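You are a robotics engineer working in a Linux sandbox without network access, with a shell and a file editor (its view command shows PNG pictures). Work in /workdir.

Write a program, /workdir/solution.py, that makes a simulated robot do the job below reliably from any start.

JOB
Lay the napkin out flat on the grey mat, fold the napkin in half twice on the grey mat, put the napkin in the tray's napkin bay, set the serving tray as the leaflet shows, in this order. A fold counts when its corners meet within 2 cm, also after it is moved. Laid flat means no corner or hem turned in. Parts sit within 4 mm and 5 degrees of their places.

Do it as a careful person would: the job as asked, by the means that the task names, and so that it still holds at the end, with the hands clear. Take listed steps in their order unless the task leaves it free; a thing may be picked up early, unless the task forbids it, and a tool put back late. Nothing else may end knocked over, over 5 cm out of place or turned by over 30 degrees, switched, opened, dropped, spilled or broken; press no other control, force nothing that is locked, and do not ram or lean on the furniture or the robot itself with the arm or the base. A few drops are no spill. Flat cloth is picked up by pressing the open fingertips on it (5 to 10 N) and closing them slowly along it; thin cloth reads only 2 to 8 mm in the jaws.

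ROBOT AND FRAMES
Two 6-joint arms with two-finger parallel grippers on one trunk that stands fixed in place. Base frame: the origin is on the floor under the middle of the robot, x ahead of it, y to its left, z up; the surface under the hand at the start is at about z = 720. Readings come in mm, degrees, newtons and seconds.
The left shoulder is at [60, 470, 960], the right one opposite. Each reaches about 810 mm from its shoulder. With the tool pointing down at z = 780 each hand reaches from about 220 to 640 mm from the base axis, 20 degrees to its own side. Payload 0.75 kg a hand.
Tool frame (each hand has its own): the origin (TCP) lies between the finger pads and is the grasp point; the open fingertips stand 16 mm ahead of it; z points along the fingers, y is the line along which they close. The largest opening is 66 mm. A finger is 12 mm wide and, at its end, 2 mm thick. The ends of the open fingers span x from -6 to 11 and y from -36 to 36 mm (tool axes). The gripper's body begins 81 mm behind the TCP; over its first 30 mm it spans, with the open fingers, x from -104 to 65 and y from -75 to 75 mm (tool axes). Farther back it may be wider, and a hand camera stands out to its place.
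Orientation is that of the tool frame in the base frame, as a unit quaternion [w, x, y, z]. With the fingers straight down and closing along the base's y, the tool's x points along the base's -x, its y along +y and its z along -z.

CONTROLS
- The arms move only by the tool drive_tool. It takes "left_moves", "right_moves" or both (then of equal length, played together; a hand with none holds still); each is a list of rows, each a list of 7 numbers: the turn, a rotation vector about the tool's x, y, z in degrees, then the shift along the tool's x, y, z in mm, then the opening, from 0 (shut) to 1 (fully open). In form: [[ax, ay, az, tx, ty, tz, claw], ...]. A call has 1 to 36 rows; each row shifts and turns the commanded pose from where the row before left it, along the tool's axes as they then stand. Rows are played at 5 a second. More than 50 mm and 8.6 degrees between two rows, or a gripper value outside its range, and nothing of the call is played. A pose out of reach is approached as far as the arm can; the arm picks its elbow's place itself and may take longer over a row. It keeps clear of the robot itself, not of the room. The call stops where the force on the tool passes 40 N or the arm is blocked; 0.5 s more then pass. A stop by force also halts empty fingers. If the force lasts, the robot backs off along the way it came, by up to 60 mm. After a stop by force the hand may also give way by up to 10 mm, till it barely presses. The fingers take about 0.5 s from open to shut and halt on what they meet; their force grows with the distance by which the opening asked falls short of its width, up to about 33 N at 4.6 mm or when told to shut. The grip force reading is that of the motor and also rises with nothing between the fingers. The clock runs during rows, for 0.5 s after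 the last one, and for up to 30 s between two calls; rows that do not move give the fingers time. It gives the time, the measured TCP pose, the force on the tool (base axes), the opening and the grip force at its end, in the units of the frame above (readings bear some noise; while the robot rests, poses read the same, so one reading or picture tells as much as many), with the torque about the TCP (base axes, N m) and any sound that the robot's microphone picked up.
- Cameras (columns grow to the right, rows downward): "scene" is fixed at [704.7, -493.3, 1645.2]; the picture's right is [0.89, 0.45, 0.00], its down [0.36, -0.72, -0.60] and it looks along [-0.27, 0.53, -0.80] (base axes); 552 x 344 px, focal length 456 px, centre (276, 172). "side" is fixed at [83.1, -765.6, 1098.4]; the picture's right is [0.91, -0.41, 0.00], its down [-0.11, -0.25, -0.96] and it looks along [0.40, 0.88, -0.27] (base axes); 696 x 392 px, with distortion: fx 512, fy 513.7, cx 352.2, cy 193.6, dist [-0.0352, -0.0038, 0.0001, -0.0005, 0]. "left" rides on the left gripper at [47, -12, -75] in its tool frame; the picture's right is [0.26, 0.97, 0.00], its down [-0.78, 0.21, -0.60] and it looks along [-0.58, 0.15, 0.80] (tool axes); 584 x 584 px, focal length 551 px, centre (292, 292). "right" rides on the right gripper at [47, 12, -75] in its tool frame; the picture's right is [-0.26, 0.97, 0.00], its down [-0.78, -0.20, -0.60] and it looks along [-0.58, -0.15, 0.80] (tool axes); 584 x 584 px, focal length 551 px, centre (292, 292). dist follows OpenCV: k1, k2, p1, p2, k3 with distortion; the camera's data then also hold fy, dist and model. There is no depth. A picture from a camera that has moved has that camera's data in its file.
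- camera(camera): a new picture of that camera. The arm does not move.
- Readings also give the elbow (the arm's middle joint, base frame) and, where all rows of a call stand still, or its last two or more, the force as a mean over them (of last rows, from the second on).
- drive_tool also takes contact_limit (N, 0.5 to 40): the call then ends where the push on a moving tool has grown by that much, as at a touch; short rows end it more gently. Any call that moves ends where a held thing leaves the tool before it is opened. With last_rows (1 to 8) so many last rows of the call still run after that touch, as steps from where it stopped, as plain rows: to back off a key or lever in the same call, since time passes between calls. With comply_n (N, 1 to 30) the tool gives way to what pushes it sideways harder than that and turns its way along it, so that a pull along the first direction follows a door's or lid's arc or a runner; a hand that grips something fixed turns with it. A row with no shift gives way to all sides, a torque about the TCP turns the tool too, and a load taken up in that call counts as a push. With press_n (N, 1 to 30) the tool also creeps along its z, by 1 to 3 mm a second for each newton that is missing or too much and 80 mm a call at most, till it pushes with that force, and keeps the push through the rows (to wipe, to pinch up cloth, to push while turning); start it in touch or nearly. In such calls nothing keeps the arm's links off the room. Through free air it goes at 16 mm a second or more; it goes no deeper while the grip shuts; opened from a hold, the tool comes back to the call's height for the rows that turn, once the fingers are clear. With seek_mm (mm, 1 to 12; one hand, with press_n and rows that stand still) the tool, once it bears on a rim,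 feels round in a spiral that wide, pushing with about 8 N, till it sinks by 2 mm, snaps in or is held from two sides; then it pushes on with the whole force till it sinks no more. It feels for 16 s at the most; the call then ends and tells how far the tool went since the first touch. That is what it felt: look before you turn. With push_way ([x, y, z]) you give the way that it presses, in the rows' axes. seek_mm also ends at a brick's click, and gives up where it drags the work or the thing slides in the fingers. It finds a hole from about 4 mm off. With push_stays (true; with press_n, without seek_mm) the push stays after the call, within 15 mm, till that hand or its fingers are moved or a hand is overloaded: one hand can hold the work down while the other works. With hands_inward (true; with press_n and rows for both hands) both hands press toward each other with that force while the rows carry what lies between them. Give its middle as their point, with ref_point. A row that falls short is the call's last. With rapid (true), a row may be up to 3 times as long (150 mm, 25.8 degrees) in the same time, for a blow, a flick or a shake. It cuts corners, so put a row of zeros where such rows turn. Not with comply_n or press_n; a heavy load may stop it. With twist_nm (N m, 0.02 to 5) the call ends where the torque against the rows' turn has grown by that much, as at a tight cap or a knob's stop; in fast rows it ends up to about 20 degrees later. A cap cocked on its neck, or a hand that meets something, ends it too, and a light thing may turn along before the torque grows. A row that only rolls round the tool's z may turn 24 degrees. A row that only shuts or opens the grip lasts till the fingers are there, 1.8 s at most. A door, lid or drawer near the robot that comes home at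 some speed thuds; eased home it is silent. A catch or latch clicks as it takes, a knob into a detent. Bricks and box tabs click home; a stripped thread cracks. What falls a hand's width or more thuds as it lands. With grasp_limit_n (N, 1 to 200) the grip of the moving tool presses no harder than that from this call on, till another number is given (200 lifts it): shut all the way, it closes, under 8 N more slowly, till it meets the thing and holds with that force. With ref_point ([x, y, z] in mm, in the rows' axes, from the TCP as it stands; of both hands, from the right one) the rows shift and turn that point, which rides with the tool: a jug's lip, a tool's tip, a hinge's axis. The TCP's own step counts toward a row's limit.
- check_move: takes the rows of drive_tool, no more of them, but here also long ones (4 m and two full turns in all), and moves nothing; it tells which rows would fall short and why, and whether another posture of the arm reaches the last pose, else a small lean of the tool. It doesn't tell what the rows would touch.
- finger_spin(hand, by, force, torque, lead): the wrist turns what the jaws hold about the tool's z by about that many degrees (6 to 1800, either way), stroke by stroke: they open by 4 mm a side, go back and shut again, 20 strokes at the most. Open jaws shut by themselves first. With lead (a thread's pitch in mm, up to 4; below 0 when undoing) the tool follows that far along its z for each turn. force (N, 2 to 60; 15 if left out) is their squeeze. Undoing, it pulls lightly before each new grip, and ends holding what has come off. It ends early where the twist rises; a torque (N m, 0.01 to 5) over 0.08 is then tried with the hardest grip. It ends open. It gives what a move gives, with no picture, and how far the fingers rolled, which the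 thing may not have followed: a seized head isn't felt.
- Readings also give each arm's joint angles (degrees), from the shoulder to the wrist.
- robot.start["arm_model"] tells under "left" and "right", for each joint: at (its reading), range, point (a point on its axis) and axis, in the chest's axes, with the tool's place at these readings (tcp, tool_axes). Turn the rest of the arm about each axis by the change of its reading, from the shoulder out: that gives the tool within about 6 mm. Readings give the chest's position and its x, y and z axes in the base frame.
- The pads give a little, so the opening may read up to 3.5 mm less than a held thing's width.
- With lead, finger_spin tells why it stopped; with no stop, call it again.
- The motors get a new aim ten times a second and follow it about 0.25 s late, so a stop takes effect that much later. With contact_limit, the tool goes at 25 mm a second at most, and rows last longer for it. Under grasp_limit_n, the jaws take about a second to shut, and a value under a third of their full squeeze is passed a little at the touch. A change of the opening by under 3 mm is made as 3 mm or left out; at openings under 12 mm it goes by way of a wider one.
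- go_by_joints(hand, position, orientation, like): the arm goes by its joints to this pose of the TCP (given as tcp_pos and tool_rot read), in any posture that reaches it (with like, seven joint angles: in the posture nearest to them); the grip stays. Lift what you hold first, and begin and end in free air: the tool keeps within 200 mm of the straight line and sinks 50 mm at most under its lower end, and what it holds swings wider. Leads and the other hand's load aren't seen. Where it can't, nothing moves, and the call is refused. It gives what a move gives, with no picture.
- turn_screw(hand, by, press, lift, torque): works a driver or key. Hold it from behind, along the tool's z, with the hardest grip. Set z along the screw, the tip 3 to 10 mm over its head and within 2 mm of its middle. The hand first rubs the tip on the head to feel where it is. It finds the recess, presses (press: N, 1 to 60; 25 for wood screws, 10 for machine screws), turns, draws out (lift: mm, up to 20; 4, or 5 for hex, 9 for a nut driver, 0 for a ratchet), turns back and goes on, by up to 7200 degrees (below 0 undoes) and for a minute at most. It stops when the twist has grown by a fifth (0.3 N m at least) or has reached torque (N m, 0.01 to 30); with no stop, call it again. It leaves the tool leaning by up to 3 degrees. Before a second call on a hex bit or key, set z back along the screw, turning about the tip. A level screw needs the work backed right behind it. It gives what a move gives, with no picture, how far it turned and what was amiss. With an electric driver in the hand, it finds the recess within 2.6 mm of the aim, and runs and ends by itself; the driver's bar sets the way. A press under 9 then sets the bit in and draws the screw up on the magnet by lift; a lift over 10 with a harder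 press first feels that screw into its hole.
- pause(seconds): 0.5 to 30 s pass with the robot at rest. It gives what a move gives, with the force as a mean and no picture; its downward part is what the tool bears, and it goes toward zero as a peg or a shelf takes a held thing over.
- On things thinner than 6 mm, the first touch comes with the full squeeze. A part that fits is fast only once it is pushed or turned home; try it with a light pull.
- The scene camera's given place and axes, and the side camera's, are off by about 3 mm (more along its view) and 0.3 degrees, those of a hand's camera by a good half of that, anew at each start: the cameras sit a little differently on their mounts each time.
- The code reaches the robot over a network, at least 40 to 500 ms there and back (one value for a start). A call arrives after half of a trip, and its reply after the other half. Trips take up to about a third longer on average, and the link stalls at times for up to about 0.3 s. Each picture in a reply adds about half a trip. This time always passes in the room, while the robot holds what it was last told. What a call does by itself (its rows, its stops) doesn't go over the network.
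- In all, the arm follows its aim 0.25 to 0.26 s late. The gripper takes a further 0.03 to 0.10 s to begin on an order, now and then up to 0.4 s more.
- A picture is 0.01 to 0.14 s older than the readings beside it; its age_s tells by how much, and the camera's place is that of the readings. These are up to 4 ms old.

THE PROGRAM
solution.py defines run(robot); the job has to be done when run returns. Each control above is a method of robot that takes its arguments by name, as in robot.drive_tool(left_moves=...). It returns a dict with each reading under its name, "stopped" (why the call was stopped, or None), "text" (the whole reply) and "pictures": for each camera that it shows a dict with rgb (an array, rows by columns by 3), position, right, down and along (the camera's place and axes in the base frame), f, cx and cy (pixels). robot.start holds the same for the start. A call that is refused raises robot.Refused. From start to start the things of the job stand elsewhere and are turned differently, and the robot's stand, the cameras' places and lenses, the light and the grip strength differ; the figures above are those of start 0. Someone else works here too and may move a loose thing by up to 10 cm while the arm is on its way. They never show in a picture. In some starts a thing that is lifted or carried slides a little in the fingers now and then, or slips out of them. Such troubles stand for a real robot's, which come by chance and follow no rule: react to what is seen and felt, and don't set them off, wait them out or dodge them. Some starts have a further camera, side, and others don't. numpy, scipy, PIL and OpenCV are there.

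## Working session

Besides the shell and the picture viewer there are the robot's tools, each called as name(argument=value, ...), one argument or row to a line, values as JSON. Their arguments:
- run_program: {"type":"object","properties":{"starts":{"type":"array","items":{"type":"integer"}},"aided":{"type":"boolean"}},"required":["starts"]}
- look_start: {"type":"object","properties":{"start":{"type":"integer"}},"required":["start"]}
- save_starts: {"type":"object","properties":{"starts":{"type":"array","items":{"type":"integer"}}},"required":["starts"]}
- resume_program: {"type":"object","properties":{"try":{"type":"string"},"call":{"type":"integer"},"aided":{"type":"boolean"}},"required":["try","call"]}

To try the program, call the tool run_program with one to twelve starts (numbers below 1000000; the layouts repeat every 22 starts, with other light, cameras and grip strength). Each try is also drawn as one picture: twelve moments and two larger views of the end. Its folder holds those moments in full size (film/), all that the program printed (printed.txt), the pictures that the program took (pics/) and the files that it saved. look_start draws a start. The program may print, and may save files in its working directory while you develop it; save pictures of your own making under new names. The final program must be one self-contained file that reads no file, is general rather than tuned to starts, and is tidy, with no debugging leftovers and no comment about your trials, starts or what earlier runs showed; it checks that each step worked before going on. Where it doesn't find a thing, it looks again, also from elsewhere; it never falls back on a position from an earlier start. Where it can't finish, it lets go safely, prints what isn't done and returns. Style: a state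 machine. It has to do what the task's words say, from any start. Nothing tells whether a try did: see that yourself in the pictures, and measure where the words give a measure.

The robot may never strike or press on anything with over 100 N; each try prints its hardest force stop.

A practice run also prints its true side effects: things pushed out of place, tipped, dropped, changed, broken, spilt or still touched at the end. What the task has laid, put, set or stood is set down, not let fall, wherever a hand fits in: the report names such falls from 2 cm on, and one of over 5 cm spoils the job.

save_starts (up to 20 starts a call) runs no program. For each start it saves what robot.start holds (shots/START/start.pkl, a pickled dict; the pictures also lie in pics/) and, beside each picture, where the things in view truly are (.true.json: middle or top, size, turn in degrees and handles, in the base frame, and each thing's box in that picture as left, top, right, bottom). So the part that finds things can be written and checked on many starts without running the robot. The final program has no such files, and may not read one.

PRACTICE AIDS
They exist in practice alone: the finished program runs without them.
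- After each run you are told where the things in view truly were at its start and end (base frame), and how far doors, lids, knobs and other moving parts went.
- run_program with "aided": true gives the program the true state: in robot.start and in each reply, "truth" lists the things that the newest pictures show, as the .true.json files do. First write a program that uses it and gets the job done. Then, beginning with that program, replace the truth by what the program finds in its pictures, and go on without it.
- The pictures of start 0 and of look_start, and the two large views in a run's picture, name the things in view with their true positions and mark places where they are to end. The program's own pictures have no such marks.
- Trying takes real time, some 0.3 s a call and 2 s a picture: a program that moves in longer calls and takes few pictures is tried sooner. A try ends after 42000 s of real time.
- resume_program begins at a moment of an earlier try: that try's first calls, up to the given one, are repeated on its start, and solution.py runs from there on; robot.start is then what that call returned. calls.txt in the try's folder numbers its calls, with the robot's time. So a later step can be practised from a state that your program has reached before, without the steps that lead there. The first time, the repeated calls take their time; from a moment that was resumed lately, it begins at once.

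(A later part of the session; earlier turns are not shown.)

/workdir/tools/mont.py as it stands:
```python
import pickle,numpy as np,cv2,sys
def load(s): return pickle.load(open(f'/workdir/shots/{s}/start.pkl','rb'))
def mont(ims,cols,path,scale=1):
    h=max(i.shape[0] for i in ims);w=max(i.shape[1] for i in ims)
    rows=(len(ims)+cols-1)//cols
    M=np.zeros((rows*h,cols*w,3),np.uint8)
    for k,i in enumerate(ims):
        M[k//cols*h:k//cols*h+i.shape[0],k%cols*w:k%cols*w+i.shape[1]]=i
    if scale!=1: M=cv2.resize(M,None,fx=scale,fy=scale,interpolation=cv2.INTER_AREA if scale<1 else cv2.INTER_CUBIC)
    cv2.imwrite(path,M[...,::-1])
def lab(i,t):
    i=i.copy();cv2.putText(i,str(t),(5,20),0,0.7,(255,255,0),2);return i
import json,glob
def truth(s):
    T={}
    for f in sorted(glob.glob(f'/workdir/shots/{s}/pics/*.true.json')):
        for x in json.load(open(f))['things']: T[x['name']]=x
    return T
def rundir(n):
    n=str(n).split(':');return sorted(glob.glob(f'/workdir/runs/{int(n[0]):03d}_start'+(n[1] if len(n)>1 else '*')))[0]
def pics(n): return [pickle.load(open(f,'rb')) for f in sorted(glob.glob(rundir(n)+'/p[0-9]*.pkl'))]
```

```bash
cd /workdir; cat dev/lib2.py; cat dev/e35.py; ls dev runs | head -150
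```

```text
def posed(L,spot,yaw,pitch_axis=None,pitch=0):
    """fingertips on spot; closing across yaw; pitched about an axis; leaning out as the reach demands"""
    out=np.cross(heading(L.azimuth(spot)),UP)
    for extra in sorted(range(-30,45,2),key=abs):
        R=turn(out*extra)@(turn(pitch_axis*pitch) if pitch else np.eye(3))@turn(0,0,yaw)@FINGERS_DOWN
        p=spot-R[:,2]*TIP
        if L.reaches(p,R,1.5): return p,R
    raise Trouble(f'no pose {spot} {yaw} {pitch}')
def arc(b,q,yaw,yaw2,h,pivot=None,end=12,speed=110,axis=None,pitch=0):
    L=b.left; p,R=L.pose; p=at(p+R[:,2]*TIP,TABLE); q=at(q,TABLE); S=[]
    for s,z in ((0.06,0.4*h),(0.2,0.8*h),(0.4,h),(0.6,h),(0.8,0.8*h),(0.95,0.35*h+0.6*end),(1,end)):
        if pivot is None: x=p+(q-p)*s+UP*z
        else:
            o=at(pivot,TABLE); r=norm(p-o)+(norm(q-o)-norm(p-o))*s; w=bearing(p-o)+wrap(bearing(q-o)-bearing(p-o))*s
            x=o+heading(w)*np.sqrt(r*r-z*z)+UP*z
        S.append((*posed(L,x,yaw+(yaw2-yaw)*min(1,s*1.2),axis,pitch*min(1,s*1.2)),None))
    b.go(L,*S,speed=speed)
    return S[-1]
def flip(b,a,t,o,ot,ke,kf,ie,jf,qe,qf,h,pitch=0,second=False,opening=36,end=12,want=None):
    """corner a to corner t; closing along ke*e+kf*f; pinch at ie,jf; set at qe,qf"""
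    L=b.left; c=corners(); e,f=hems(c,a,ot if second else t,o)
    if second: f=np.cross(UP,e); f*=np.sign(f@(c[t]-c[a]))
    E=unit(at(c[ot]-c[t],0)); F=np.cross(UP,E); F*=-np.sign(F@(c[t]-c[a]))
    p=c[a]+e*ie+f*jf; k=ke*e+kf*f; K=ke*E+kf*F
    rot=wrap(bearing(K)-bearing(k),180)
    yaw=near_yaw(L,p,bearing(k)+90,(L.azimuth(p)+(0 if want is None else want))-rot/2)
    if not pinch2(b,p,yaw,opening): raise Trouble('missed')
    q=c[t]+E*qe+F*qf
    s=arc(b,q,yaw,yaw+rot,h,c[o] if second else None,end=end,axis=np.cross(-UP,F),pitch=pitch)
    pic(b,'scene','set'); c=corners(); tip=L.place+L.pose[1][:,2]*TIP; M=np.array([E,F,UP])
    print('held: tips',M@(tip-c[t]),'corner',M@(c[a]-c[t]),'w',L.width)
    return M
def result(b,tag,M,pairs,c0=(470,480),h=500):
    overhead(b,c0,tag,h=h,back=40); c=corners()
    print('RESULT',tag,[(M@(c[a]-at(c[t],721))).round().tolist() for a,t in pairs],flush=True)
def peek(b,tag,M,a,o):
    pic(b,'scene',tag); L=b.left; tip=L.place+L.pose[1][:,2]*TIP
    print(f'  [{_D.calls}]',tag,'tips',(M@(tip-o)).round(),'corner',(M@(corners()[a]-o)).round(),'w',L.width,flush=True)
def hook(b,a,t,o,ot,second,h,qf=45,pitch=0,slack=0,jf=20,ie=9,opening=36):
    L=b.left; c=corners(); e=unit(at(c[o]-c[a],0)); f=np.cross(UP,e); f*=np.sign(f@(c[t]-c[a]))
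    E=unit(at(c[ot]-c[t],0)); F=np.cross(UP,E); F*=-np.sign(F@(c[t]-c[a]))
    p=c[a]+e*ie+f*jf; rot=wrap(bearing(F)-bearing(f),180); yaw=near_yaw(L,p,bearing(e),L.azimuth(p)-rot/2)
    if not pinch2(b,p,yaw,opening): raise Trouble('missed')
    p=at(L.place+L.pose[1][:,2]*TIP,TABLE); q=at(c[t]+E*ie+F*qf,TABLE); S=[]; axis=np.cross(-UP,F)
    for s,z in ((0.06,0.4*h),(0.2,0.8*h),(0.4,h),(0.6,h),(0.8,0.8*h),(0.95,0.35*h+8),(1,12)):
        x=p+(q-p)*s+UP*z
        if second:
            k=at(c[o],TABLE); r=norm(p-k)+(norm(q-k)-norm(p-k))*s-slack*np.sin(np.pi*s)**0.5; w=bearing(p-k)+wrap(bearing(q-k)-bearing(p-k))*s
            x=k+heading(w)*np.sqrt(r*r-z*z)+UP*z
        S.append((*posed(L,x,yaw+rot*min(1,s*1.2),axis,pitch*min(1,s*1.2)),None))
    b.go(L,*S,speed=110); pic(b,'scene','set'); c=corners()
    E=unit(at(c[ot]-c[t],0)); F=np.cross(UP,E)*np.sign(np.cross(UP,E)@F)
    return np.array([E,F,UP]),at(c[t],721),yaw+rot
def pinch(b,arm,p,yaw,opening=50,force=8,lean=0,rows=8,level=TABLE,tag='',R=None):
    if R is None: tip,R=arm.standing(at(p,level),yaw)
    else: tip=at(p,level)-R[:,2]*TIP
    b.go(arm,(tip+UP*50,R,opening)); b.go(arm,(tip+UP*10,R,opening),speed=100); b.settle(arm,tip+UP*8,R,tries=1)
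    way=[float(v) for v in R.T@-UP]; P=dict(press_n=force,push_way=way)
    b.grip(arm,opening,4,**P); T=[]
    for k in range(3):
        y=arm.pose[1][:,1]; tilt=np.degrees(np.arcsin(y[2])); T.append(round(tilt,2))
        if abs(tilt)<0.25: break
        fix=turn(unit(np.cross(UP,y))*tilt*1.5)
        b.drive({arm:[(arm.command[0],fix@arm.command[1],opening)]*3},**P)
    y=arm.pose[1][:,1]; T.append(round(np.degrees(np.arcsin(y[2])),2)); c=corners()
    b.grip(arm,0,rows,**P); y=arm.pose[1][:,1]; print('tilts',[float(t) for t in T],round(np.degrees(np.arcsin(y[2])),2),'w',arm.width,'off',(arm.place+arm.pose[1][:,2]*TIP-at(p,level)).round())
def watcher(b,target=(450,520,740)):
    R=b.right; s=next(filter(None,(R.sighting(np.array([x,y,z]),np.array(target,float)) for y in range(160,-100,-20) for x,z in ((380,1040),(300,1040)))))
    b.go(R,s)
def corner_over(b,a,t,o,ot,h,qe=18,qf=18,pitch=35,slack=None,watch=False,depth=26,opening=36):
    L=b.left; c=corners(); e=unit(at(c[o]-c[a],0)); f=np.cross(UP,e); f*=np.sign(f@(c[t]-c[a]))
    E=unit(at(c[ot]-c[t],0)); F=np.cross(UP,E); F*=-np.sign(F@(c[t]-c[a]))
    p=c[a]+unit(e+f)*depth; rot=wrap(bearing(E-F)-bearing(e-f),180) if slack is None else wrap(bearing(E+F)-bearing(-e-f)); yaw=near_yaw(L,p,bearing(e+f),L.azimuth(p)-rot/2)
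    if slack is None: rot=wrap(bearing(E+F)-bearing(-e-f))
    if not pinch2(b,p,yaw,opening): raise Trouble('missed')
    p=at(L.place+L.pose[1][:,2]*TIP,TABLE); q=at(c[t]+E*qe+F*qf,TABLE); S=[]; axis=np.cross(-UP,F if slack is None else unit(E+F))
    for s,z in ((0.06,0.4*h),(0.2,0.8*h),(0.4,h),(0.6,h),(0.8,0.8*h),(0.95,0.35*h+8),(1,14)):
        x=p+(q-p)*s+UP*z
        if slack is not None:
            k=at(c[o],TABLE); r=norm(p-k)+(norm(q-k)-norm(p-k))*s-slack*np.sin(np.pi*s)**0.5; w=bearing(p-k)+wrap(bearing(q-k)-bearing(p-k))*s
            x=k+heading(w)*np.sqrt(r*r-z*z)+UP*z
        S.append((*posed(L,x,yaw+rot*min(1,s*1.2),axis,pitch*min(1,s*1.2)),None))
    if watch:
        for part in (S[:2],S[2:3],S[3:4],S[4:5],S[5:]): b.go(L,*part,speed=110); pic(b,b.right,'w!')
    else: b.go(L,*S,speed=110)
    M=np.array([E,F,UP]); peek(b,'held',M,a,at(c[t],721)); return M
def tool(z,y):
    z=unit(z); y=unit(y-z*(y@z)); return np.array([np.cross(y,z),y,z]).T
def right_at(b,p,d,roll=0,lean=75):
    """R pointing along d as far as reach allows; roll 0: closing level, camera below"""
    R=b.right; az=R.azimuth(p); best=None
    for dl in sorted(range(-30,21,3),key=abs):
        for share in (1,0.8,0.6,0.4,0.2,0):
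            w=az+wrap(d-az)*share; A=turn(0,0,w)@turn(0,-(lean+dl),0)@FINGERS_DOWN@turn(0,0,roll)
            cost=abs(dl)+abs(wrap(d-w))
            if R.reaches(p,A) and (best is None or cost<best[0]): best=(cost,A)
    if best is None: raise Trouble(f'R cannot reach {p}')
    return np.array(p,float),best[1]
def r_edge(b,x,radius): return np.array([x,b.right.shoulder[1]+np.sqrt(radius**2-(x-b.right.shoulder[0])**2),0])
def tips(arm): p,R=arm.pose; return p+R[:,2]*TIP
def press_at(b,arm,p,R,opening,force=8,within=2.5):
    spot=at(p,TABLE); tip=spot-R[:,2]*TIP; way=[float(v) for v in R.T@-UP]; P=dict(press_n=force,push_way=way)
    b.go(arm,(tip+UP*50,R,opening),(tip+UP*12,R,opening),speed=150); miss=heading(arm.azimuth(spot))*2.5; twist=np.zeros(3); log=[]
    for k in range(4):
        b.settle(arm,tip+UP*7-miss,turn(twist)@R,tries=2,within=1.0); before=tips(arm)-spot
        b.grip(arm,opening,4,**P); off=at(tips(arm)-spot,0); y=arm.pose[1][:,1]; tilt=np.degrees(np.arcsin(y[2]))
        log.append((before.round(1).tolist(),off[:2].round(1).tolist(),round(float(tilt),2)))
        if k==3 or abs(off@y)<within and norm(off)<5 and abs(tilt)<0.4: break
        miss=off-at(before,0); twist=twist+unit(np.cross(UP,y))*tilt
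        b.shift(arm,UP*14,rows=2)
    print('press',log); return P
def pinch3(b,arm,p,R,opening=36,force=8,within=2.5):
    P=press_at(b,arm,p,R,opening,force,within); b.grip(arm,0,8,**P); print('  w',arm.width,'off',(tips(arm)-at(p,TABLE)).round(1))
def flat_corners():
    c=corners().astype(float)
    for k in range(4):
        if c[k,2]>730: c[k]=c[(k+1)%4]+c[(k+3)%4]-c[(k+2)%4]
    return c
def pinch4(b,arm,p,R,opening=36,force=8,rows=8):
    spot=at(p,TABLE); tip=spot-R[:,2]*TIP; way=[float(v) for v in R.T@-UP]; P=dict(press_n=force,push_way=way)
    b.go(arm,(tip+UP*50,R,opening),(tip+UP*12,R,opening),speed=150); b.settle(arm,tip+UP*7,R,tries=2,within=1.0); o0=tips(arm)-spot
    b.grip(arm,opening,4,**P); o1=tips(arm)-spot; t1=np.degrees(np.arcsin(arm.pose[1][2,1]))
    b.grip(arm,0,rows,**P); print('pinch',o0,o1,round(t1,2),tips(arm)-spot,round(np.degrees(np.arcsin(arm.pose[1][2,1])),2),'w',arm.width,flush=True)
def pinch5(b,arm,p,R,opening,f=9):
    s=b.pinch(arm,at(p,721),R,opening,f); print('pinch5 touch',s-at(p,720),'end',arm.tips-at(p,720),'tilt',round(np.degrees(np.arcsin(arm.pose[1][2,1])),2),'w',arm.width,'F',arm.force,flush=True)
def to_right(b,H,p,low=765,below=20):
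    L,R=b.arms; A=turn(0,0,-90)@turn(0,-35,0)@FINGERS_DOWN; g=H-UP*22; gp,gR=right_at(b,g,90,lean=72); z=gR[:,2]
    A0=L.pose[1]; o=A0[:,2]*TIP; B=turn(0,0,-90)@turn(0,-15,0)@FINGERS_DOWN
    way=[(at(p,745)-o,A0,None),(at(H+[0,170,0],low)-o,B,None),(at(H,low)-o,B,None)]
    b.go_both(way+[(H-A[:,2]*TIP,A,None)],[(g-z*150,gR,66),(g-z*130,gR,66),(g-z*110,gR,66),(g-z*90,gR,66)],speed=110)
    b.settle(L,H-A[:,2]*TIP,tries=1); g=tips(L)-UP*below; pic(b,'scene','a'); pic(b,R,'near!')
    b.go(R,(g-z*8,gR,66),speed=100); b.settle(R,g-z*3,tries=1); b.grip(R,0,2); show(R,'taken')
    b.grip(L,40,2); b.go(L,(L.place+UP*60+[0,40,0],None,66))
def to_right(b,H,p,low=756,below=17,lean=50):
    L,R=b.arms; A=turn(0,0,-90)@turn(0,-30,0)@FINGERS_DOWN; g=H-UP*below; gp,gR=right_at(b,g,90,lean=lean); z=gR[:,2]; print('R stance',R.stance(gp,gR))
    A0=L.pose[1]; o=A0[:,2]*TIP; B=turn(0,0,-90)@turn(0,-15,0)@FINGERS_DOWN; back=-unit(at(z,0))
    way=[(at(p,740)-o,A0,None),(at((H+p)/2,low)-o,B,None)]
    b.go_both(way+[(H-A[:,2]*TIP,A,None)],[(g+back*130+UP*100,gR,50),(g+back*100+UP*50,gR,50),(g+back*60+UP*20,gR,50)],speed=110)
    b.settle(L,H-A[:,2]*TIP,tries=1); g=tips(L)-UP*below; pic(b,'scene','a'); pic(b,R,'near!')
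    b.go(R,(g+back*25+UP*4,gR,50),(g+back*8+UP*4,gR,50),speed=100); b.settle(R,g-z*5,tries=2); pic(b,R,'at!'); b.grip(R,0,2); show(R,'taken')
    b.grip(L,40,2); b.go(L,(L.place+UP*60+[0,40,0],None,66))
def run(robot):
    b=dev_body(robot); L,R=b.arms; load_cal(b); v=variant(); pic(b,'scene'); c=corners().astype(float)
    k0=(c[0]+c[1])/2; k1=(c[2]+c[3])/2; u=unit(at(k1-k0,0)); w=np.cross(UP,u); M=(k0+k1)/2
    p=M+w*22; yaw=bearing(-w)
    pinch5(b,L,p,turn(0,0,yaw)@FINGERS_DOWN,66,11); pic(b,'scene'); d=corners()-c; print('    moved u',(d@u).round(),'w',(d@w).round())
    to_right(b,np.array([[400,130,772.],[330,205,772.]][v]),p)
    overhead(b,(400,290),'end',h=400,back=30)
dev:
base.py
c1.py
e1.py
e10.py
e11.py
e12.py
e13.py
e14.py
e15.py
e16.py
e17.py
e18.py
e19.py
e2.py
e20.py
e21.py
e22.py
e23.py
e24.py
e25.py
e26.py
e27.py
e28.py
e29.py
e3.py
e30.py
e31.py
e32.py
e33.py
e34.py
e35.py
e4.py
e5.py
e6.py
e7.py
e8.py
e9.py
lib1.py
lib2.py

runs:
003_start0
004_start0
005_start0
006_start0
007_start0
008_start0
009_start0
010_start0
010_start10
010_start3
011_start0
012_start0
013_start3
014_start3
015_start3
016_start3
017_start3
018_start3
019_start3
020_start3
021_start3
022_start0
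022_start10
022_start3
023_start0
023_start10
023_start3
024_start10
025_start3
026_start0
026_start10
026_start3
027_start10
028_start10
029_start10
030_start10
031_start10
032_start10
033_start10
034_start10
035_start10
036_start10
037_start10
038_start10
039_start10
040_start10
041_start10
042_start10
043_start10
044_start10
045_start10
046_start10
047_start10
048_start10
049_start10
050_start10
051_start10
052_start10
053_start10
054_start10
055_start10
056_start10
057_start10
058_start10
059_start10
060_start10
061_start10
062_start10
063_start10
064_start10
065_start10
066_start10
067_start10
068_start10
069_start10
070_start10
071_start10
072_start10
073_start10
074_start10
075_start10
076_start10
077_start10
078_start10
```

```bash
cd /workdir; cat src/b_calib.py src/c_cloth_sight.py; for f in e13 e16 e17 e18 e28 e29 e30 c1; do echo "#### $f"; cat dev/$f.py; done
```

```text
# ------------------------------------------------------------- calibration

def features(view):
    sift = cv2.SIFT_create(nfeatures=1200, contrastThreshold=0.012, enable_precise_upscale=True)
    points, words = sift.detectAndCompute(cv2.cvtColor(view.rgb, cv2.COLOR_RGB2GRAY), view.free())
    if len(points) < 12:
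        return np.zeros((0, 3)), np.zeros((0, 128))
    return view.own_rays([p.pt for p in points]), np.sqrt(words / words.sum(1, keepdims=True))


def common_rays(a, b, seen_a, seen_b):
    """Rays of two views to the same spots, in each camera's own axes; None if there are few."""
    if min(len(seen_a[0]), len(seen_b[0])) < 12:
        return None
    likeness = seen_a[1] @ seen_b[1].T
    best = np.argsort(-likeness, 1)[:, :2]
    index = np.arange(len(likeness))
    gaps = np.sqrt(np.maximum(2 - 2 * likeness[index[:, None], best], 0))
    rays_a, rays_b = seen_a[0], seen_b[0][best[:, 0]]
    across = unit(np.cross(rays_a @ a.axes.T, rays_b @ b.axes.T))
    good = ((gaps[:, 0] < 0.78 * gaps[:, 1]) & (likeness.argmax(0)[best[:, 0]] == index)
            & (np.abs(across @ (a.eye - b.eye)) < 60))
    rays_a, rays_b = rays_a[good], rays_b[good]
    if len(rays_a) < 12:
        return None
    _, kept = cv2.findEssentialMat(rays_a[:, :2] / rays_a[:, 2:], rays_b[:, :2] / rays_b[:, 2:], np.eye(3),
                                   cv2.RANSAC, 0.999, 1.2 / a.focal[0])
    if kept is None or kept.sum() < 12:
        return None
    kept = np.flatnonzero(kept)
    kept = kept[np.linspace(0, len(kept) - 1, min(len(kept), 60)).astype(int)]
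    return rays_a[kept], rays_b[kept]


def calibrate(arms, views):
    """Fit the joint offsets and camera mounts so that rays to the same spots meet.

    Returns the median miss in pixels and, for each arm, the number of rays it was fitted to.
    """
    seen = [features(view) for view in views]
    pairs = [(i, j, common_rays(views[i], views[j], seen[i], seen[j])) for i in range(len(views)) for j in range(i)]
    pairs = [(i, j, *rays) for i, j, rays in pairs if rays]
    if not pairs:
        return np.inf, [0, 0]
    first, second = (np.concatenate([[pair[k]] * len(pair[2]) for pair in pairs]) for k in (0, 1))
    rays_a, rays_b = (np.concatenate([pair[k] for pair in pairs]) for k in (2, 3))
    spread = np.tile([0.4, 0.4, 0.4, 3, 3, 3, 0.2, 0.2, 0.2, 1.5, 1.5, 2.5], len(arms))

    def misses(x):
        x = dict(zip(arms, x.reshape(-1, 2, 6)))
        eyes, axes = map(np.array, zip(*[view.located(*x[view.arm]) for view in views]))
        a, b = np.einsum("nij,nj->ni", axes[first], rays_a), np.einsum("nij,nj->ni", axes[second], rays_b)
        base = unit(eyes[first] - eyes[second])
        across = np.cross(base, a)
        return views[0].focal[0] * (across * b).sum(1) / np.hypot(norm(across), norm(np.cross(base, b)))

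    x = np.zeros(len(spread))
    for scale in (8.0, 2.0, 0.6, 0.6):
        weights = 1 / np.sqrt(1 + (misses(x) / scale) ** 2) if x.any() else 1.0
        x = least_squares(lambda v: np.concatenate([misses(v) * weights / scale, 2 * v / spread]), x,
                          loss="soft_l1", max_nfev=12).x
    for arm, (offsets, mount) in zip(arms, x.reshape(-1, 2, 6)):
        arm.offsets, arm.mount = offsets, mount
    for view in views:
        view.locate()
    good = np.abs(misses(x)) < 1
    owner = np.array([arms.index(view.arm) for view in views])
    return np.median(np.abs(misses(x))), [int((good & ((owner[first] == k) | (owner[second] == k))).sum())
                                          for k in range(len(arms))]


# ------------------------------------------------------- seeing the napkin

def disc(size):
    size = max(int(size), 1) | 1
    return cv2.getStructuringElement(cv2.MORPH_ELLIPSE, (size, size))


def balanced(view):
    """The picture, smoothed a little and rid of its colour cast."""
    rgb = cv2.GaussianBlur(view.rgb.astype(np.float32), (0, 0), 0.9)
    pixels = rgb[view.free() > 0][::7]
    pixels = pixels[(pixels.max(1) < 245) & (pixels.min(1) > 45) & (pixels.min(1) > 0.72 * pixels.max(1))]
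    cast = np.median(pixels / pixels.mean(1, keepdims=True), 0) if len(pixels) > 500 else 1.0
    return rgb / np.float32(cast)


def redness(rgb):
    r, g, b = np.moveaxis(rgb, -1, 0)
    return (r - g - 1.2 * np.abs(g - b)) / (r + g + b + 40)


def checks(red):
    """The red checks of the napkin and the pink ones that adjoin them."""
    pink = cv2.morphologyEx((red > 0.028).astype(np.uint8), cv2.MORPH_OPEN, disc(3))
    strong = cv2.morphologyEx((red > 0.085).astype(np.uint8), cv2.MORPH_OPEN, disc(3))
    _, labels = cv2.connectedComponents(pink)
    return np.isin(labels, np.unique(labels[(strong > 0) & (pink > 0)])).astype(np.uint8)


def outline_in(view, distance):
    """Where a picture shows the napkin (1), something else (0) or nothing that can be told (-1)."""
    per_mm = view.focal[0] / distance
    mask = cv2.morphologyEx(checks(redness(balanced(view))), cv2.MORPH_CLOSE, disc(24 * per_mm))
    mask = cv2.dilate(mask, disc(6 * per_mm)).astype(np.int8)
    mask[view.free() == 0] = -1
    return mask


def sample(image, pixels, outside):
    u = np.round(pixels).astype(int)
    inside = (u >= 0).all(-1) & (u < image.shape[1::-1]).all(-1)
    return np.where(inside, image[np.where(inside, u[..., 1], 0), np.where(inside, u[..., 0], 0)], outside)


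class Hanging:
    """The lower end of the hanging napkin, carved out by its outlines in several views."""

    def __init__(self, views, grip):
        self.views = views
        self.masks = [outline_in(view, norm(view.eye[:2] - grip[:2])) for view in views]
        span = np.arange(-170, 171, 4.0)
        grid = np.stack(np.meshgrid(grip[0] + span, grip[1] + span, np.arange(max(grip[2] - 600, TABLE + 40), grip[2] - 80, 4.0),
                                    indexing="ij"), -1)
        votes = np.array([sample(mask, view.project(grid), -1) for view, mask in zip(views, self.masks)])
        labels, count = ndimage.label((votes != 0).all(0) & ((votes > 0).sum(0) >= 2), np.ones((3, 3, 3)))
        if not count:
            raise Trouble("the napkin is not seen hanging from the hand")
        sizes = np.bincount(labels.ravel())[1:]
        self.tip = self.lowest(grid[np.isin(labels, 1 + np.flatnonzero(sizes > 0.05 * sizes.max()))])
        # Seen edge-on, the very tip is too thin to show, so one view may miss it.
        self.tip = self.lowest(grid[(norm(grid - self.tip) < 38) & ((votes > 0).sum(0) >= 2)])
        self.sure = all(sample(mask, view.project(self.tip - 12 * UP), -1) >= 0 for view, mask in zip(views, self.masks))

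    @staticmethod
    def lowest(points):
        points = points[points[:, 2] < points[:, 2].min() + 3]
        return points[np.argmin(norm(points - np.median(points, 0)))] + UP

    def section(self, height):
        """The middle of the napkin that far above its tip, and the way from there to one of its hems."""
        middle = self.tip
        for level in np.linspace(0, height, int(height / 6) + 1)[1:]:
            middle = at(middle, self.tip[2] + level)
            acrosses, middles, halves = [], [], []
            steps = np.arange(-level * 1.5 - 15, level * 1.5 + 15)
            for view, mask in zip(self.views, self.masks):
                across = unit(np.cross(UP, middle - view.eye))
                runs, count = ndimage.label(sample(mask, view.project(middle + steps[:, None] * across), -1) > 0)
                if count:
                    run = steps[runs == runs[runs > 0][np.argmin(np.abs(steps[runs > 0]))]]
                    acrosses.append(across[:2])
                    middles.append(run.mean())
                    halves.append(max(np.ptp(run) / 2 - 3, 0))
            if len(acrosses) < 2:
                raise Trouble("the napkin's tip is not seen clearly")
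            middle = middle + at(np.linalg.lstsq(acrosses, middles, rcond=None)[0], 0)
        ways = np.array([heading(a) for a in range(0, 180, 3)])
        shares = np.abs(ways[:, :2] @ np.transpose(acrosses))
        lengths = np.minimum(shares @ halves / (shares ** 2).sum(1), 1.1 * height)
        best = np.argmin(norm(shares * lengths[:, None] - halves))
        return middle, ways[best] * lengths[best]
#### e13
def run(robot):
    b=dev_body(robot); L,R=b.arms; load_cal(b)
    pic(b,'scene'); nap(); t=_D.truth['napkin']
    p=np.array([*t['centre'][:2],772.])
    Rr=L.aim(p-UP*10,5)[1]; z=Rr[:,2]
    b.go_both([(p-z*90,Rr,66)],[R.aim((260,-300,1050),50,None,66)])
    b.go(L,(p,Rr,66),speed=120); b.grip(L,0,2); show(L,'heap')
    H=np.array([320,130,1400.])
    b.go(L,L.aim(p+UP*220,40),L.aim(H,80),speed=200); 
    h=look_hang(b,R,L.place,H[2]-300,'A'); nap(); print('tip',h.tip,h.sure,h.section(15))
    if h.tip[2]<1070:
        b.go(L,L.aim(H+UP*min(170,1090-h.tip[2]),90)); h=look_hang(b,R,L.place,1110,'A2'); nap(); print('tip',h.tip,h.sure,h.section(15))
    take_from_below(b,R,h); nap()
    if R.width<0.5: return
    n=L.place[2]-R.place[2]; G=np.array([340,40,1410.])
    b.go_both([L.aim(R.place+[0,n*0.65,n*0.4],60),L.aim(G+[0,n*0.6,-n*0.55],50)],[R.aim(R.place+[0,-20,40],110),R.aim(G,90)],speed=200)
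    b.grip(L,66,1); b.go(L,L.aim(L.place+[-30,100,-60],50)); b.wait(1)
    h=look_hang(b,L,R.place,G[2]-490,'P',290); nap(); print('tip',h.tip,h.sure,h.section(15))
    take_hem(b,L,h); nap()
    chord=norm(L.place-R.place); print('chord',chord)
    b.go_both([L.aim((400,420,1020),40,-90),L.aim((560,545,1060),0,-90)],[R.aim((360,80,1250),70),R.aim((500,75,1060),60)],speed=170); b.wait(0.5)
    pic(b,'scene','stretch'); nap(); show(L); show(R)
#### e16
def run(robot):
    b=dev_body(robot); L,R=b.arms; load_cal(b)
    n=300; S=[]
    for az,h in ((72,n+15),(68.5,n-35),(61,n-160),(57,45)):
        v=heading(az); S.append(pair(b,at(R.shoulder+v*765,max(720+h,900)),at(R.shoulder+v*(765+(456 if h>100 else 420)),720+h),leanR=70))
    print([s[0][0] for s in S],[s[1][0] for s in S])
    b.go_both([S[0][0]],[S[0][1]],speed=150); b.wait(0.5); nap('hang')
    b.go_both([s[0] for s in S[1:]],[s[1] for s in S[1:]],speed=130); nap('laid'); show(L); show(R)
    b.grip(L,66,2); b.go(L,L.aim(L.place+[0,30,120],0,None)); 
    overhead(b,(430,450),'double'); pic(b,'scene')
#### e17
def run(robot):
    b=dev_body(robot); L,R=b.arms; load_cal(b); v=variant()
    pic(b,'scene'); c=corners(); d=inward(c,2); e1=unit(at(c[1]-c[2],0)); e3=unit(at(c[3]-c[2],0))
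    p,yaw=[(c[2]+d*42,bearing(d)-90),(c[2]+d*30,bearing(d)),(c[2]+e3*32+e1*12,bearing(e3)-90)][v]
    pinch(b,L,p,yaw,opening=40); pic(b,L,'pinched'); nap('pinched'); rel=yaw-bearing(e1)
    b.go(L,L.aim(L.place+UP*80+e1*20,0,yaw),speed=120); pic(b,L,'lifted'); nap('lifted'); show(L)
    if corners()[2][2]<750: return
    a=np.array([620,55,1120.]); e=np.array([258,155,800.]); u=unit(at(a-e,0)); w=np.array([-u[1],u[0],0]); span=348-(p-c[2])@e1*0.7
    def both(pr,zl=None,leanL=0,rollR=0):
        return L.aim(at(pr+w*span,zl or pr[2]),leanL,bearing(-w)+rel),R.aim(pr,70,R.azimuth(pr)+rollR)
    s0=both(a+UP*10,leanL=0)
    b.go_both([L.aim((520,450,1080),0,-100+rel),s0[0]],[R.aim((500,120,1100),70),s0[1]],speed=170); b.wait(1.5)
    nap('curtain'); pic(b,'scene','curtain'); show(L); show(R)
    S=[both(a-u*30-UP*8),both(a-u*200-UP*170,rollR=(0,-25,25)[v]),both(e,765,rollR=(0,-50,50)[v])]
    b.go_both([s[0] for s in S],[s[1] for s in S],speed=150); nap('laid'); show(L); show(R); pic(b,'scene','laid')
    b.drive({a:[(*a.command,w) for w in (33,66)] for a in b.arms})
    b.go_both([L.aim(L.place+UP*130,0,None)],[R.aim(R.place+[0,-60,100],70)])
    b.go(R,R.aim((260,-250,1050),50))
    overhead(b,(470,290),'flat',h=520); pic(b,'scene')
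#### e18
def run(robot):
    b=dev_body(robot); L,R=b.arms; load_cal(b); pic(b,'scene'); nap()
    a=np.array([620,55,1120.]); e=np.array([268,165,790.]); u=unit(at(a-e,0)); w=np.array([-u[1],u[0],0]); span=340
    def both(pr,zl=None,leanR=70,rollR=0):
        return L.aim(at(pr+w*span,zl or pr[2]),0,bearing(-w)),R.aim(pr,leanR,R.azimuth(pr)+rollR)
    S=[both(a-u*30-UP*8),both(a-u*200-UP*170,None,55,25),both(e,760,35,50)]
    b.go_both([s[0] for s in S],[s[1] for s in S],speed=150); show(L); show(R); pic(b,'scene','laid'); nap('laid')
    b.drive({a:[(*a.command,w) for w in (33,66)] for a in b.arms})
    b.go_both([L.aim(L.place+UP*130,0,None)],[R.aim(R.place+[0,-30,130],45)])
    b.go(R,R.aim((260,-250,1050),50))
    overhead(b,(470,290),'flat',h=520); c=corners()
    p=c[3]*0.6+c[2]*0.4+unit(c[0]-c[3])*35
    if not L.standing(at(p,720),-100): p=np.array([520,430,0])
    slide(b,L,p,np.array([490,735,0]),-100,-90); overhead(b,(470,550),'slid',h=520); pic(b,'scene')
#### e28
def run(robot):
    b=dev_body(robot); L,R=b.arms; load_cal(b); v=variant(); pic(b,'scene'); c=flat_corners()
    m=(c[0]+c[1])/2; m2=(c[2]+c[3])/2; d=unit(at(m2-m,0)); yaw=bearing(-d)
    if v==2:
        pinch3(b,L,m2-d*14,turn(0,0,bearing(d))@FINGERS_DOWN); b.grip(L,14,2); b.go(L,(L.place+UP*70,None,None))
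    pinch3(b,L,m+d*14,turn(0,0,yaw)@turn(0,-15,0)@FINGERS_DOWN); pic(b,'scene'); c=corners(); print('sides',norm(c[:2,:2]-tips(L)[:2]))
    s=next(s for s in range(0,400,2) if norm((m-d*s-R.shoulder)[:2])<750)
    H=at(m-d*s,846); A=turn(0,0,yaw)@turn(0,-35,0)@FINGERS_DOWN; g=H-UP*22; gp,gR=right_at(b,g,90,lean=72); z=gR[:,2]; print('H',H)
    A0=L.pose[1]; o=A0[:,2]*TIP
    way=[(at(m,760)-o,A0,None),(at(H,762)-o,A0,None)] if v!=1 else [(at(m,800)-o,A0,None),(at(m-d*40,846)-o,A0,None)]
    b.go_both(way+[(H-A[:,2]*TIP,A,None)],[(g-z*150,gR,66),(g-z*120,gR,66),(g-z*90,gR,66)],speed=110)
    b.settle(L,H-A[:,2]*TIP,tries=1); g=tips(L)-UP*20
    b.go(R,(g-z*8,gR,66),speed=100); b.settle(R,g-z*3,tries=1); pic(b,R,'at!'); b.grip(R,0,2); show(R,'taken')
    b.grip(L,40,2); b.go(L,(L.place+UP*60+[0,40,0],None,66)); overhead(b,(450,470),'tent',h=480); c=corners(); print('hem',norm(c[3]-c[2]),'sides',norm(c[:2]-R.place))
    pic(b,'scene','s')
#### e29
def run(robot):
    b=dev_body(robot); L,R=b.arms; load_cal(b); v=variant(); pic(b,'scene'); c=corners()
    m=(c[2]+c[3])/2; e=unit(at(c[3]-c[2],0)); d=np.cross(UP,e); d*=np.sign(d[1]); m=m+d*22
    pinch3(b,L,m-d*16,turn(0,0,bearing(d))@FINGERS_DOWN); pic(b,'scene'); c=corners(); print('sides',norm(c[2:,:2]-tips(L)[:2]))
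    span=372-16-14-6
    def both(x,rad,zr,zl,roll,pitch):
        pr=at(r_edge(b,x,rad),zr); dz=zr+25-zl; pl=at(pr+[0,np.sqrt(span**2-dz**2),0],zl)
        return (*posed(L,pl,90,np.array([0,-1.,0]),pitch),None),(*right_at(b,pr,90,roll,72),None)
    S=[both(490,750,850,850,0,0),both(530,760,925,945,0,0)]; b.go_both([s[0] for s in S],[s[1] for s in S],speed=130); b.wait(1); pic(b,'scene','hang'); nap('hang'); print(L.joints,R.joints)
    k=(0,1)[v]
    S=[both(505,760,890,905,-10*k,5*k),both(425,750,845,815,-45*k,25*k),both(340,735,805,738,-70*k,35*k)]
    b.go_both([s[0] for s in S],[s[1] for s in S],speed=130); pic(b,'scene','laid'); nap('laid'); show(L); show(R); print(L.joints,R.joints)
    b.grip(R,30,2); b.go(R,(R.place-R.pose[1][:,2]*70+UP*30,R.pose[1],None),R.aim((300,-50,950),60),speed=150); pic(b,'scene','dropped'); nap('dropped')
    b.go(L,(L.place+[60,170,3],L.pose[1],None),speed=100); b.grip(L,24,2); b.go(L,(L.place+[-25,0,20],None,None),(L.place+[-25,0,90],None,66),speed=120)
    overhead(b,(450,560),'strip',h=520,back=30)
#### e30
def run(robot):
    b=dev_body(robot); L,R=b.arms; load_cal(b)
    S=[(*posed(L,np.array(p,float),yaw),None) for p,yaw in (((400,620,736),80),((470,700,734),60),((560,700,733),40),((630,660,733),20))]
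    b.go(L,*S,speed=100); pic(b,'scene','dragged'); b.grip(L,24,2); b.go(L,(L.place+[0,10,25],None,None),(L.place+[0,10,90],None,66),speed=120)
    overhead(b,(490,520),'strip',h=520,back=30); c=corners(); M=c.mean(0); u=unit(at(c[2]+c[3]-c[0]-c[1],0)); w=np.cross(UP,u)
    p=M-u*140+w*90
    slide(b,L,p,p+[-40,90,0],near_yaw(L,p,bearing(u)))
    overhead(b,(470,560),'slid',h=520,back=30)
#### c1
def run(robot):
    b=dev_body(robot); L,R=b.arms
    print([ (a.chain(a.joints)[0]-a.place, a.solve(*a.pose)-a.joints) for a in b.arms])
    V=[]; log=[]
    plan=[(((300,330,1080),-10,-30),((230,-280,1050),-5,10)),
          (((250,170,1060),0,10),((330,-330,1020),-15,60)),
          (((430,330,980),-15,-95),((260,-170,940),5,-20)),
          (((330,110,940),15,-40),((470,-330,960),0,110)),
          (((300,400,1000),0,-30),((300,-40,1030),5,20)),
          (((300,400,1000),0,-30),((380,-60,930),25,70)),
          (((400,30,960),20,0),((300,-400,1000),0,30)),
          (((480,120,1000),10,-130),((380,-330,900),15,40)),
          ]
    last=(None,None)
    for l,r in plan:
        b.go_both([l],[r],speed=240); 
        for a,s,o in zip(b.arms,(l,r),last):
            log.append((a.name,a.solve(*a.command),a.joints))
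            if s!=o: V.append(pic(b,a))
        last=(l,r)
    t=time.time();print(calibrate(b.arms,V),time.time()-t)
    for a in b.arms: print(a.offsets.round(2).tolist(),a.mount.round(2).tolist())
    pickle.dump(log,open('log.pkl','wb'))
    pic(b,'scene')
```

```bash
cd /workdir; cat tools/tag.py tools/geo.py tools/dry.py; cat runs/077_start10/printed.txt; tail -60 runs/077_start10/text.txt | head -5; grep -n -A14 -E '^--- (2|3|4|5) ' runs/077_start10/text.txt | grep -E '^[0-9]+.(---|left_tcp|left_force|left_joint|stopped)'
```

```text
"""tag.py "[runs]" "[tags]" N box cols : pictures by tag; scene crops, hand pictures as top views"""
import sys;sys.path.insert(0,'/workdir/tools')
from geo import *
S=lib();ims=[];tags=eval(sys.argv[2]);N=int(sys.argv[3]);box=eval(sys.argv[4])
for r in eval(sys.argv[1]):
    P=pics(str(r))
    for tag in tags:
        tag,k=tag if isinstance(tag,tuple) else (tag,-1)
        Q=[p for p in P if p['tag']==tag]
        if not Q or k>=len(Q): ims.append(np.zeros((N,N,3),np.uint8)); continue
        p=Q[k]
        if p['cam'] in('scene','side'):
            v=mkview(S,p);u=v.project(np.array([[x,y,z] for x in box[:2] for y in box[2:] for z in (720,800)]));c=(u.min(0)+u.max(0))/2;w=np.ptp(u,axis=0).max()*0.85
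            k=N/w; im=cv2.warpAffine(p['rgb'],np.array([[k,0,N/2-k*c[0]],[0,k,N/2-k*c[1]]]),(N,N),flags=cv2.INTER_CUBIC)
            n=tr(p,'napkin')
            for j,q in enumerate(v.project(np.array(n['own_corners'])) if n else []):
                q=((q-c)*k+N/2).astype(int);cv2.circle(im,tuple(map(int,q)),3,(0,255,255),1)
        elif tag.endswith('!'): im=cv2.resize(marked(S,p),(N,N),interpolation=cv2.INTER_AREA)
        else: im=cv2.resize(topview(S,p,box,(box[1]-box[0])/N),(N,N))
        im=im.copy();cv2.putText(im,f"{r} {p['tag']}",(3,N-6),0,0.5,(255,255,0),1);ims.append(im)
mont(ims,int(sys.argv[5]) if len(sys.argv)>5 else len(tags),'/workdir/view/m.png')
import sys;sys.path.insert(0,'/workdir/tools')
from mont import *
from scipy.spatial.transform import Rotation as Rot
from scipy.optimize import least_squares
np.set_printoptions(suppress=True,precision=2,linewidth=200)
def camR(p):
    R=np.array([p['right'],p['down'],p['along']]).T
    u,_,vt=np.linalg.svd(R); return u@vt
def proj(p,X,R=None,C=None):
    R=camR(p) if R is None else R; C=p['position'] if C is None else C
    c=(np.atleast_2d(X)-C)@R
    x=c[:,:2]/c[:,2:]
    if 'dist' in p:
        k=p['dist'];r2=(x**2).sum(1,keepdims=True);x=x*(1+k[0]*r2+k[1]*r2**2)
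    return x*[p['f'],p.get('fy',p['f'])]+[p['cx'],p['cy']]
def circ(c,r,n=40):
    a=np.linspace(0,2*np.pi,n);return np.c_[c[0]+r*np.cos(a),c[1]+r*np.sin(a),np.full(n,c[2])]
def trayT(t):
    a=np.radians(t['yaw']+90);R=np.array([[np.cos(a),-np.sin(a),0],[np.sin(a),np.cos(a),0],[0,0,1]])
    return lambda X:np.atleast_2d(X)@R.T+[t['centre'][0],t['centre'][1],0]
def draw(im,p,X,col=(0,255,255),R=None,C=None,s=1):
    R_=camR(p) if R is None else R; C_=p['position'] if C is None else C
    if (((X-C_)@R_)[:,2]<10).any(): return
    u=proj(p,X,R,C)
    cv2.polylines(im,[np.round((u*s-0.5)*16).astype(np.int32)],False,col,1,cv2.LINE_AA,4)
def overlay(p,T,R=None,C=None):
    im=p['rgb'].copy();f=trayT(T['serving tray'])
    rect=np.array([[-165,-135,740],[165,-135,740],[165,135,740],[-165,135,740],[-165,-135,740.]])
    for i in range(4): draw(im,p,f(np.linspace(rect[i],rect[i+1],2)),R=R,C=C)
    for k,r,z in [('salt pot',22,766),('oregano pot',22,766),('pepper pot',22,766),('oil cruet',11,815),('blue lid',22,728),('green lid',22,728),('black lid',22,728),('yellow stopper',11.5,744)]:
        draw(im,p,circ([*T[k]['centre'][:2],z],r),R=R,C=C)
    return im
def ortho(p,x0,x1,y0,y1,z,res=1.0,f=None,R=None,C=None):
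    xs=np.arange(x1,x0,-res);ys=np.arange(y1,y0,-res)
    X=np.stack([*np.meshgrid(xs,ys,indexing='ij'),np.full((len(xs),len(ys)),float(z))],-1).reshape(-1,3)
    if f: X=f(X)
    u=(proj(p,X,R,C)-0.5).reshape(len(xs),len(ys),2).astype(np.float32)
    return cv2.remap(p['rgb'],u[...,0],u[...,1],cv2.INTER_CUBIC)
def grid(im,x1,y1,res,step=50):
    im=im.copy()
    for x in np.arange(np.floor(x1/step)*step,x1-im.shape[0]*res,-step):
        r=int((x1-x)/res);cv2.line(im,(0,r),(12,r),(0,255,255),1);cv2.putText(im,str(int(x)),(14,r+4),0,0.4,(0,255,255),1)
    for y in np.arange(np.floor(y1/step)*step,y1-im.shape[1]*res,-step):
        r=int((y1-y)/res);cv2.line(im,(r,0),(r,12),(0,255,255),1);cv2.putText(im,str(int(y)),(r-10,24),0,0.4,(0,255,255),1)
    return im
import types
def lib():
    m=types.ModuleType('lib'); src=''.join(open(f).read() for f in sorted(glob.glob('/workdir/src/[a-y]_*.py')))
    exec(compile(src,'lib','exec'),m.__dict__); return m
_model=load(0)['arm_model']
def mkview(S,p):
    arm=None
    if p['cam'] in('left','right'):
        st=dict(p['read']);st['arm_model']=_model
        arm=S.Arm(p['cam'],st)
        if 'cal' in p: arm.offsets,arm.mount=p['cal'][p['cam']]
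    return S.View(p['cam'],p,arm)
def tr(p,name):
    for t in p['truth'] or []:
        if t['name']==name: return t
def marked(S,p):
    v=mkview(S,p);im=p['rgb'].copy();n=tr(p,'napkin')
    if n:
        for k,u in enumerate(v.project(np.array(n['own_corners']))):
            if abs(u).max()<3000:
                cv2.circle(im,tuple(int(x) for x in u),6,(0,255,255),1);cv2.putText(im,str(k),(int(u[0])+7,int(u[1])),0,0.5,(0,255,255),1)
    return im
def vortho(v,x0,x1,y0,y1,z=721,res=1.0):
    xs=np.arange(x1,x0,-res);ys=np.arange(y1,y0,-res)
    X=np.stack([*np.meshgrid(xs,ys,indexing='ij'),np.full((len(xs),len(ys)),float(z))],-1)
    u=v.project(X).astype(np.float32)
    return cv2.remap(v.rgb,u[...,0],u[...,1],cv2.INTER_CUBIC)
def topview(S,p,box=(250,750,0,600),res=1.0):
    im=grid(vortho(mkview(S,p),*box,721,res),box[1],box[3],res);n=tr(p,'napkin')
    if n:
        for k,c in enumerate(n['own_corners']):
            u=(int((box[3]-c[1])/res),int((box[1]-c[0])/res));cv2.circle(im,u,4,(0,255,255),1);cv2.putText(im,str(k),(u[0]+5,u[1]),0,0.5,(0,255,255),1)
    return im
"""dry.py RUN[:start] PICINDEX : run solution.py on a kinematic dummy from the state of that picture"""
import sys,os,tempfile,runpy;sys.path.insert(0,'/workdir/tools')
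from geo import *
S=lib();p=pics(sys.argv[1])[int(sys.argv[2])];no=rundir(sys.argv[1]).split('start')[-1]
class Fake:
    class Refused(Exception): pass
    def __init__(s):
        s.st=dict(p['read']); s.st['truth']=p['truth'] or []; s.start=dict(s.st); s.start['arm_model']=load(0)['arm_model']
        s.arms={n:S.Arm(n,s.start) for n in('left','right')}; s.pose={n:a.read_pose for n,a in s.arms.items()}
    def rep(s): return dict(s.st,stopped=None,text='')
    def drive_tool(s,**kw):
        for n,a in s.arms.items():
            P,R=s.pose[n]; q=np.array(s.st[n+'_joint angles'])[a.MOVING]
            for r in kw.get(n+'_moves',[]):
                P=P+R@r[3:6]; R=R@S.turn(r[:3]); s.st[n+'_grip_width']=max(r[6]*66,1.2)
                if not a.reaches(P,R,0): print('  dry: unreachable',n,P,a.solve(P,R))
                q2=a.solve(P,R,q)
                if q2 is not None:
                    if abs(q2-q).max()>30: print('  dry: jump',n,q,q2)
                    q=q2
            s.pose[n]=(P,R); x,y,z,w=Rot.from_matrix(R).as_quat()
            s.st.update({n+'_tcp_pos':P,n+'_tool_rot':[w,x,y,z],n+'_joint angles':np.insert(q,2,0)})
        s.st['time']+=0.5+0.2*len(kw.get('left_moves',kw.get('right_moves')))
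        return s.rep()
    def pause(s,seconds): return s.rep()
    def camera(s,camera): return dict(pictures={camera:{k:p[k] for k in('rgb','position','right','down','along','f','cx','cy')}},truth=p['truth'],text='')
d=tempfile.mkdtemp(suffix='_start'+no); os.chdir(d)
runpy.run_path('/workdir/solution.py')['run'](Fake())
VARIANT 0
pinch5 touch [-3.   0.1  6.8] end [-7.9 -3.2  2.1] tilt -1.07 w 1.7 F [2.5 0.4 0.4]
    moved u [  4.  -4. -16. -26.] w [ -6.   1. -12. -15.]
R stance (np.float64(43.5042190039198), np.float64(29.531553511597664), np.float64(24.645140065720543))
[25] t=265.9 real=155 taken right [410.9 122.  756.5] lean 44.2 side 22.9 yaw 86.5 w 0.0 F [ 3.  -7.4  0.2]
[29] t=273.3 real=184 end NAP [[318, 220, 727], [242, 408, 721], [606, 449, 721], [463, 260, 727]] open 0.65 top 772.0 {}
left_grip_width: 39.8
left_grip_force: 0.0
left_joint angles: [32.1, 32.4, 0.0, 105.3, 45.6, 33.8, -93.0]
left_elbow: [239.0, 357.8, 1181.0]
right_tcp_pos: [367.7, 144.2, 752.0]
3:--- 2 drive_tool [('left_moves', 16)]
5-left_tcp_pos: [448.1, 530.8, 754.5]
7-left_force: [-6.2, -0.7, 3.0]
11-left_joint angles: [-8.9, 30.8, 0.0, 110.2, 0.0, 39.3, -97.7]
24:--- 3 drive_tool [('left_moves', 1)]
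26-left_tcp_pos: [452.4, 533.2, 746.7]
28-left_force: [0.5, -0.4, 3.2]
32-left_joint angles: [-9.1, 31.9, 0.0, 110.2, -0.2, 36.8, -98.1]
45:--- 4 drive_tool [('left_moves', 1)]
47-left_tcp_pos: [450.0, 534.7, 744.0]
49-left_force: [-0.5, 0.2, 2.4]
53-left_joint angles: [-9.2, 32.3, 0.0, 110.2, -0.8, 36.9, -97.9]
66:--- 5 drive_tool [('left_moves', 3)]
68-left_tcp_pos: [447.2, 531.4, 738.5]
70-left_force: [-1.7, -0.3, 5.0]
74-left_joint angles: [-8.9, 33.1, 0.0, 110.2, -0.5, 37.0, -97.5]
```

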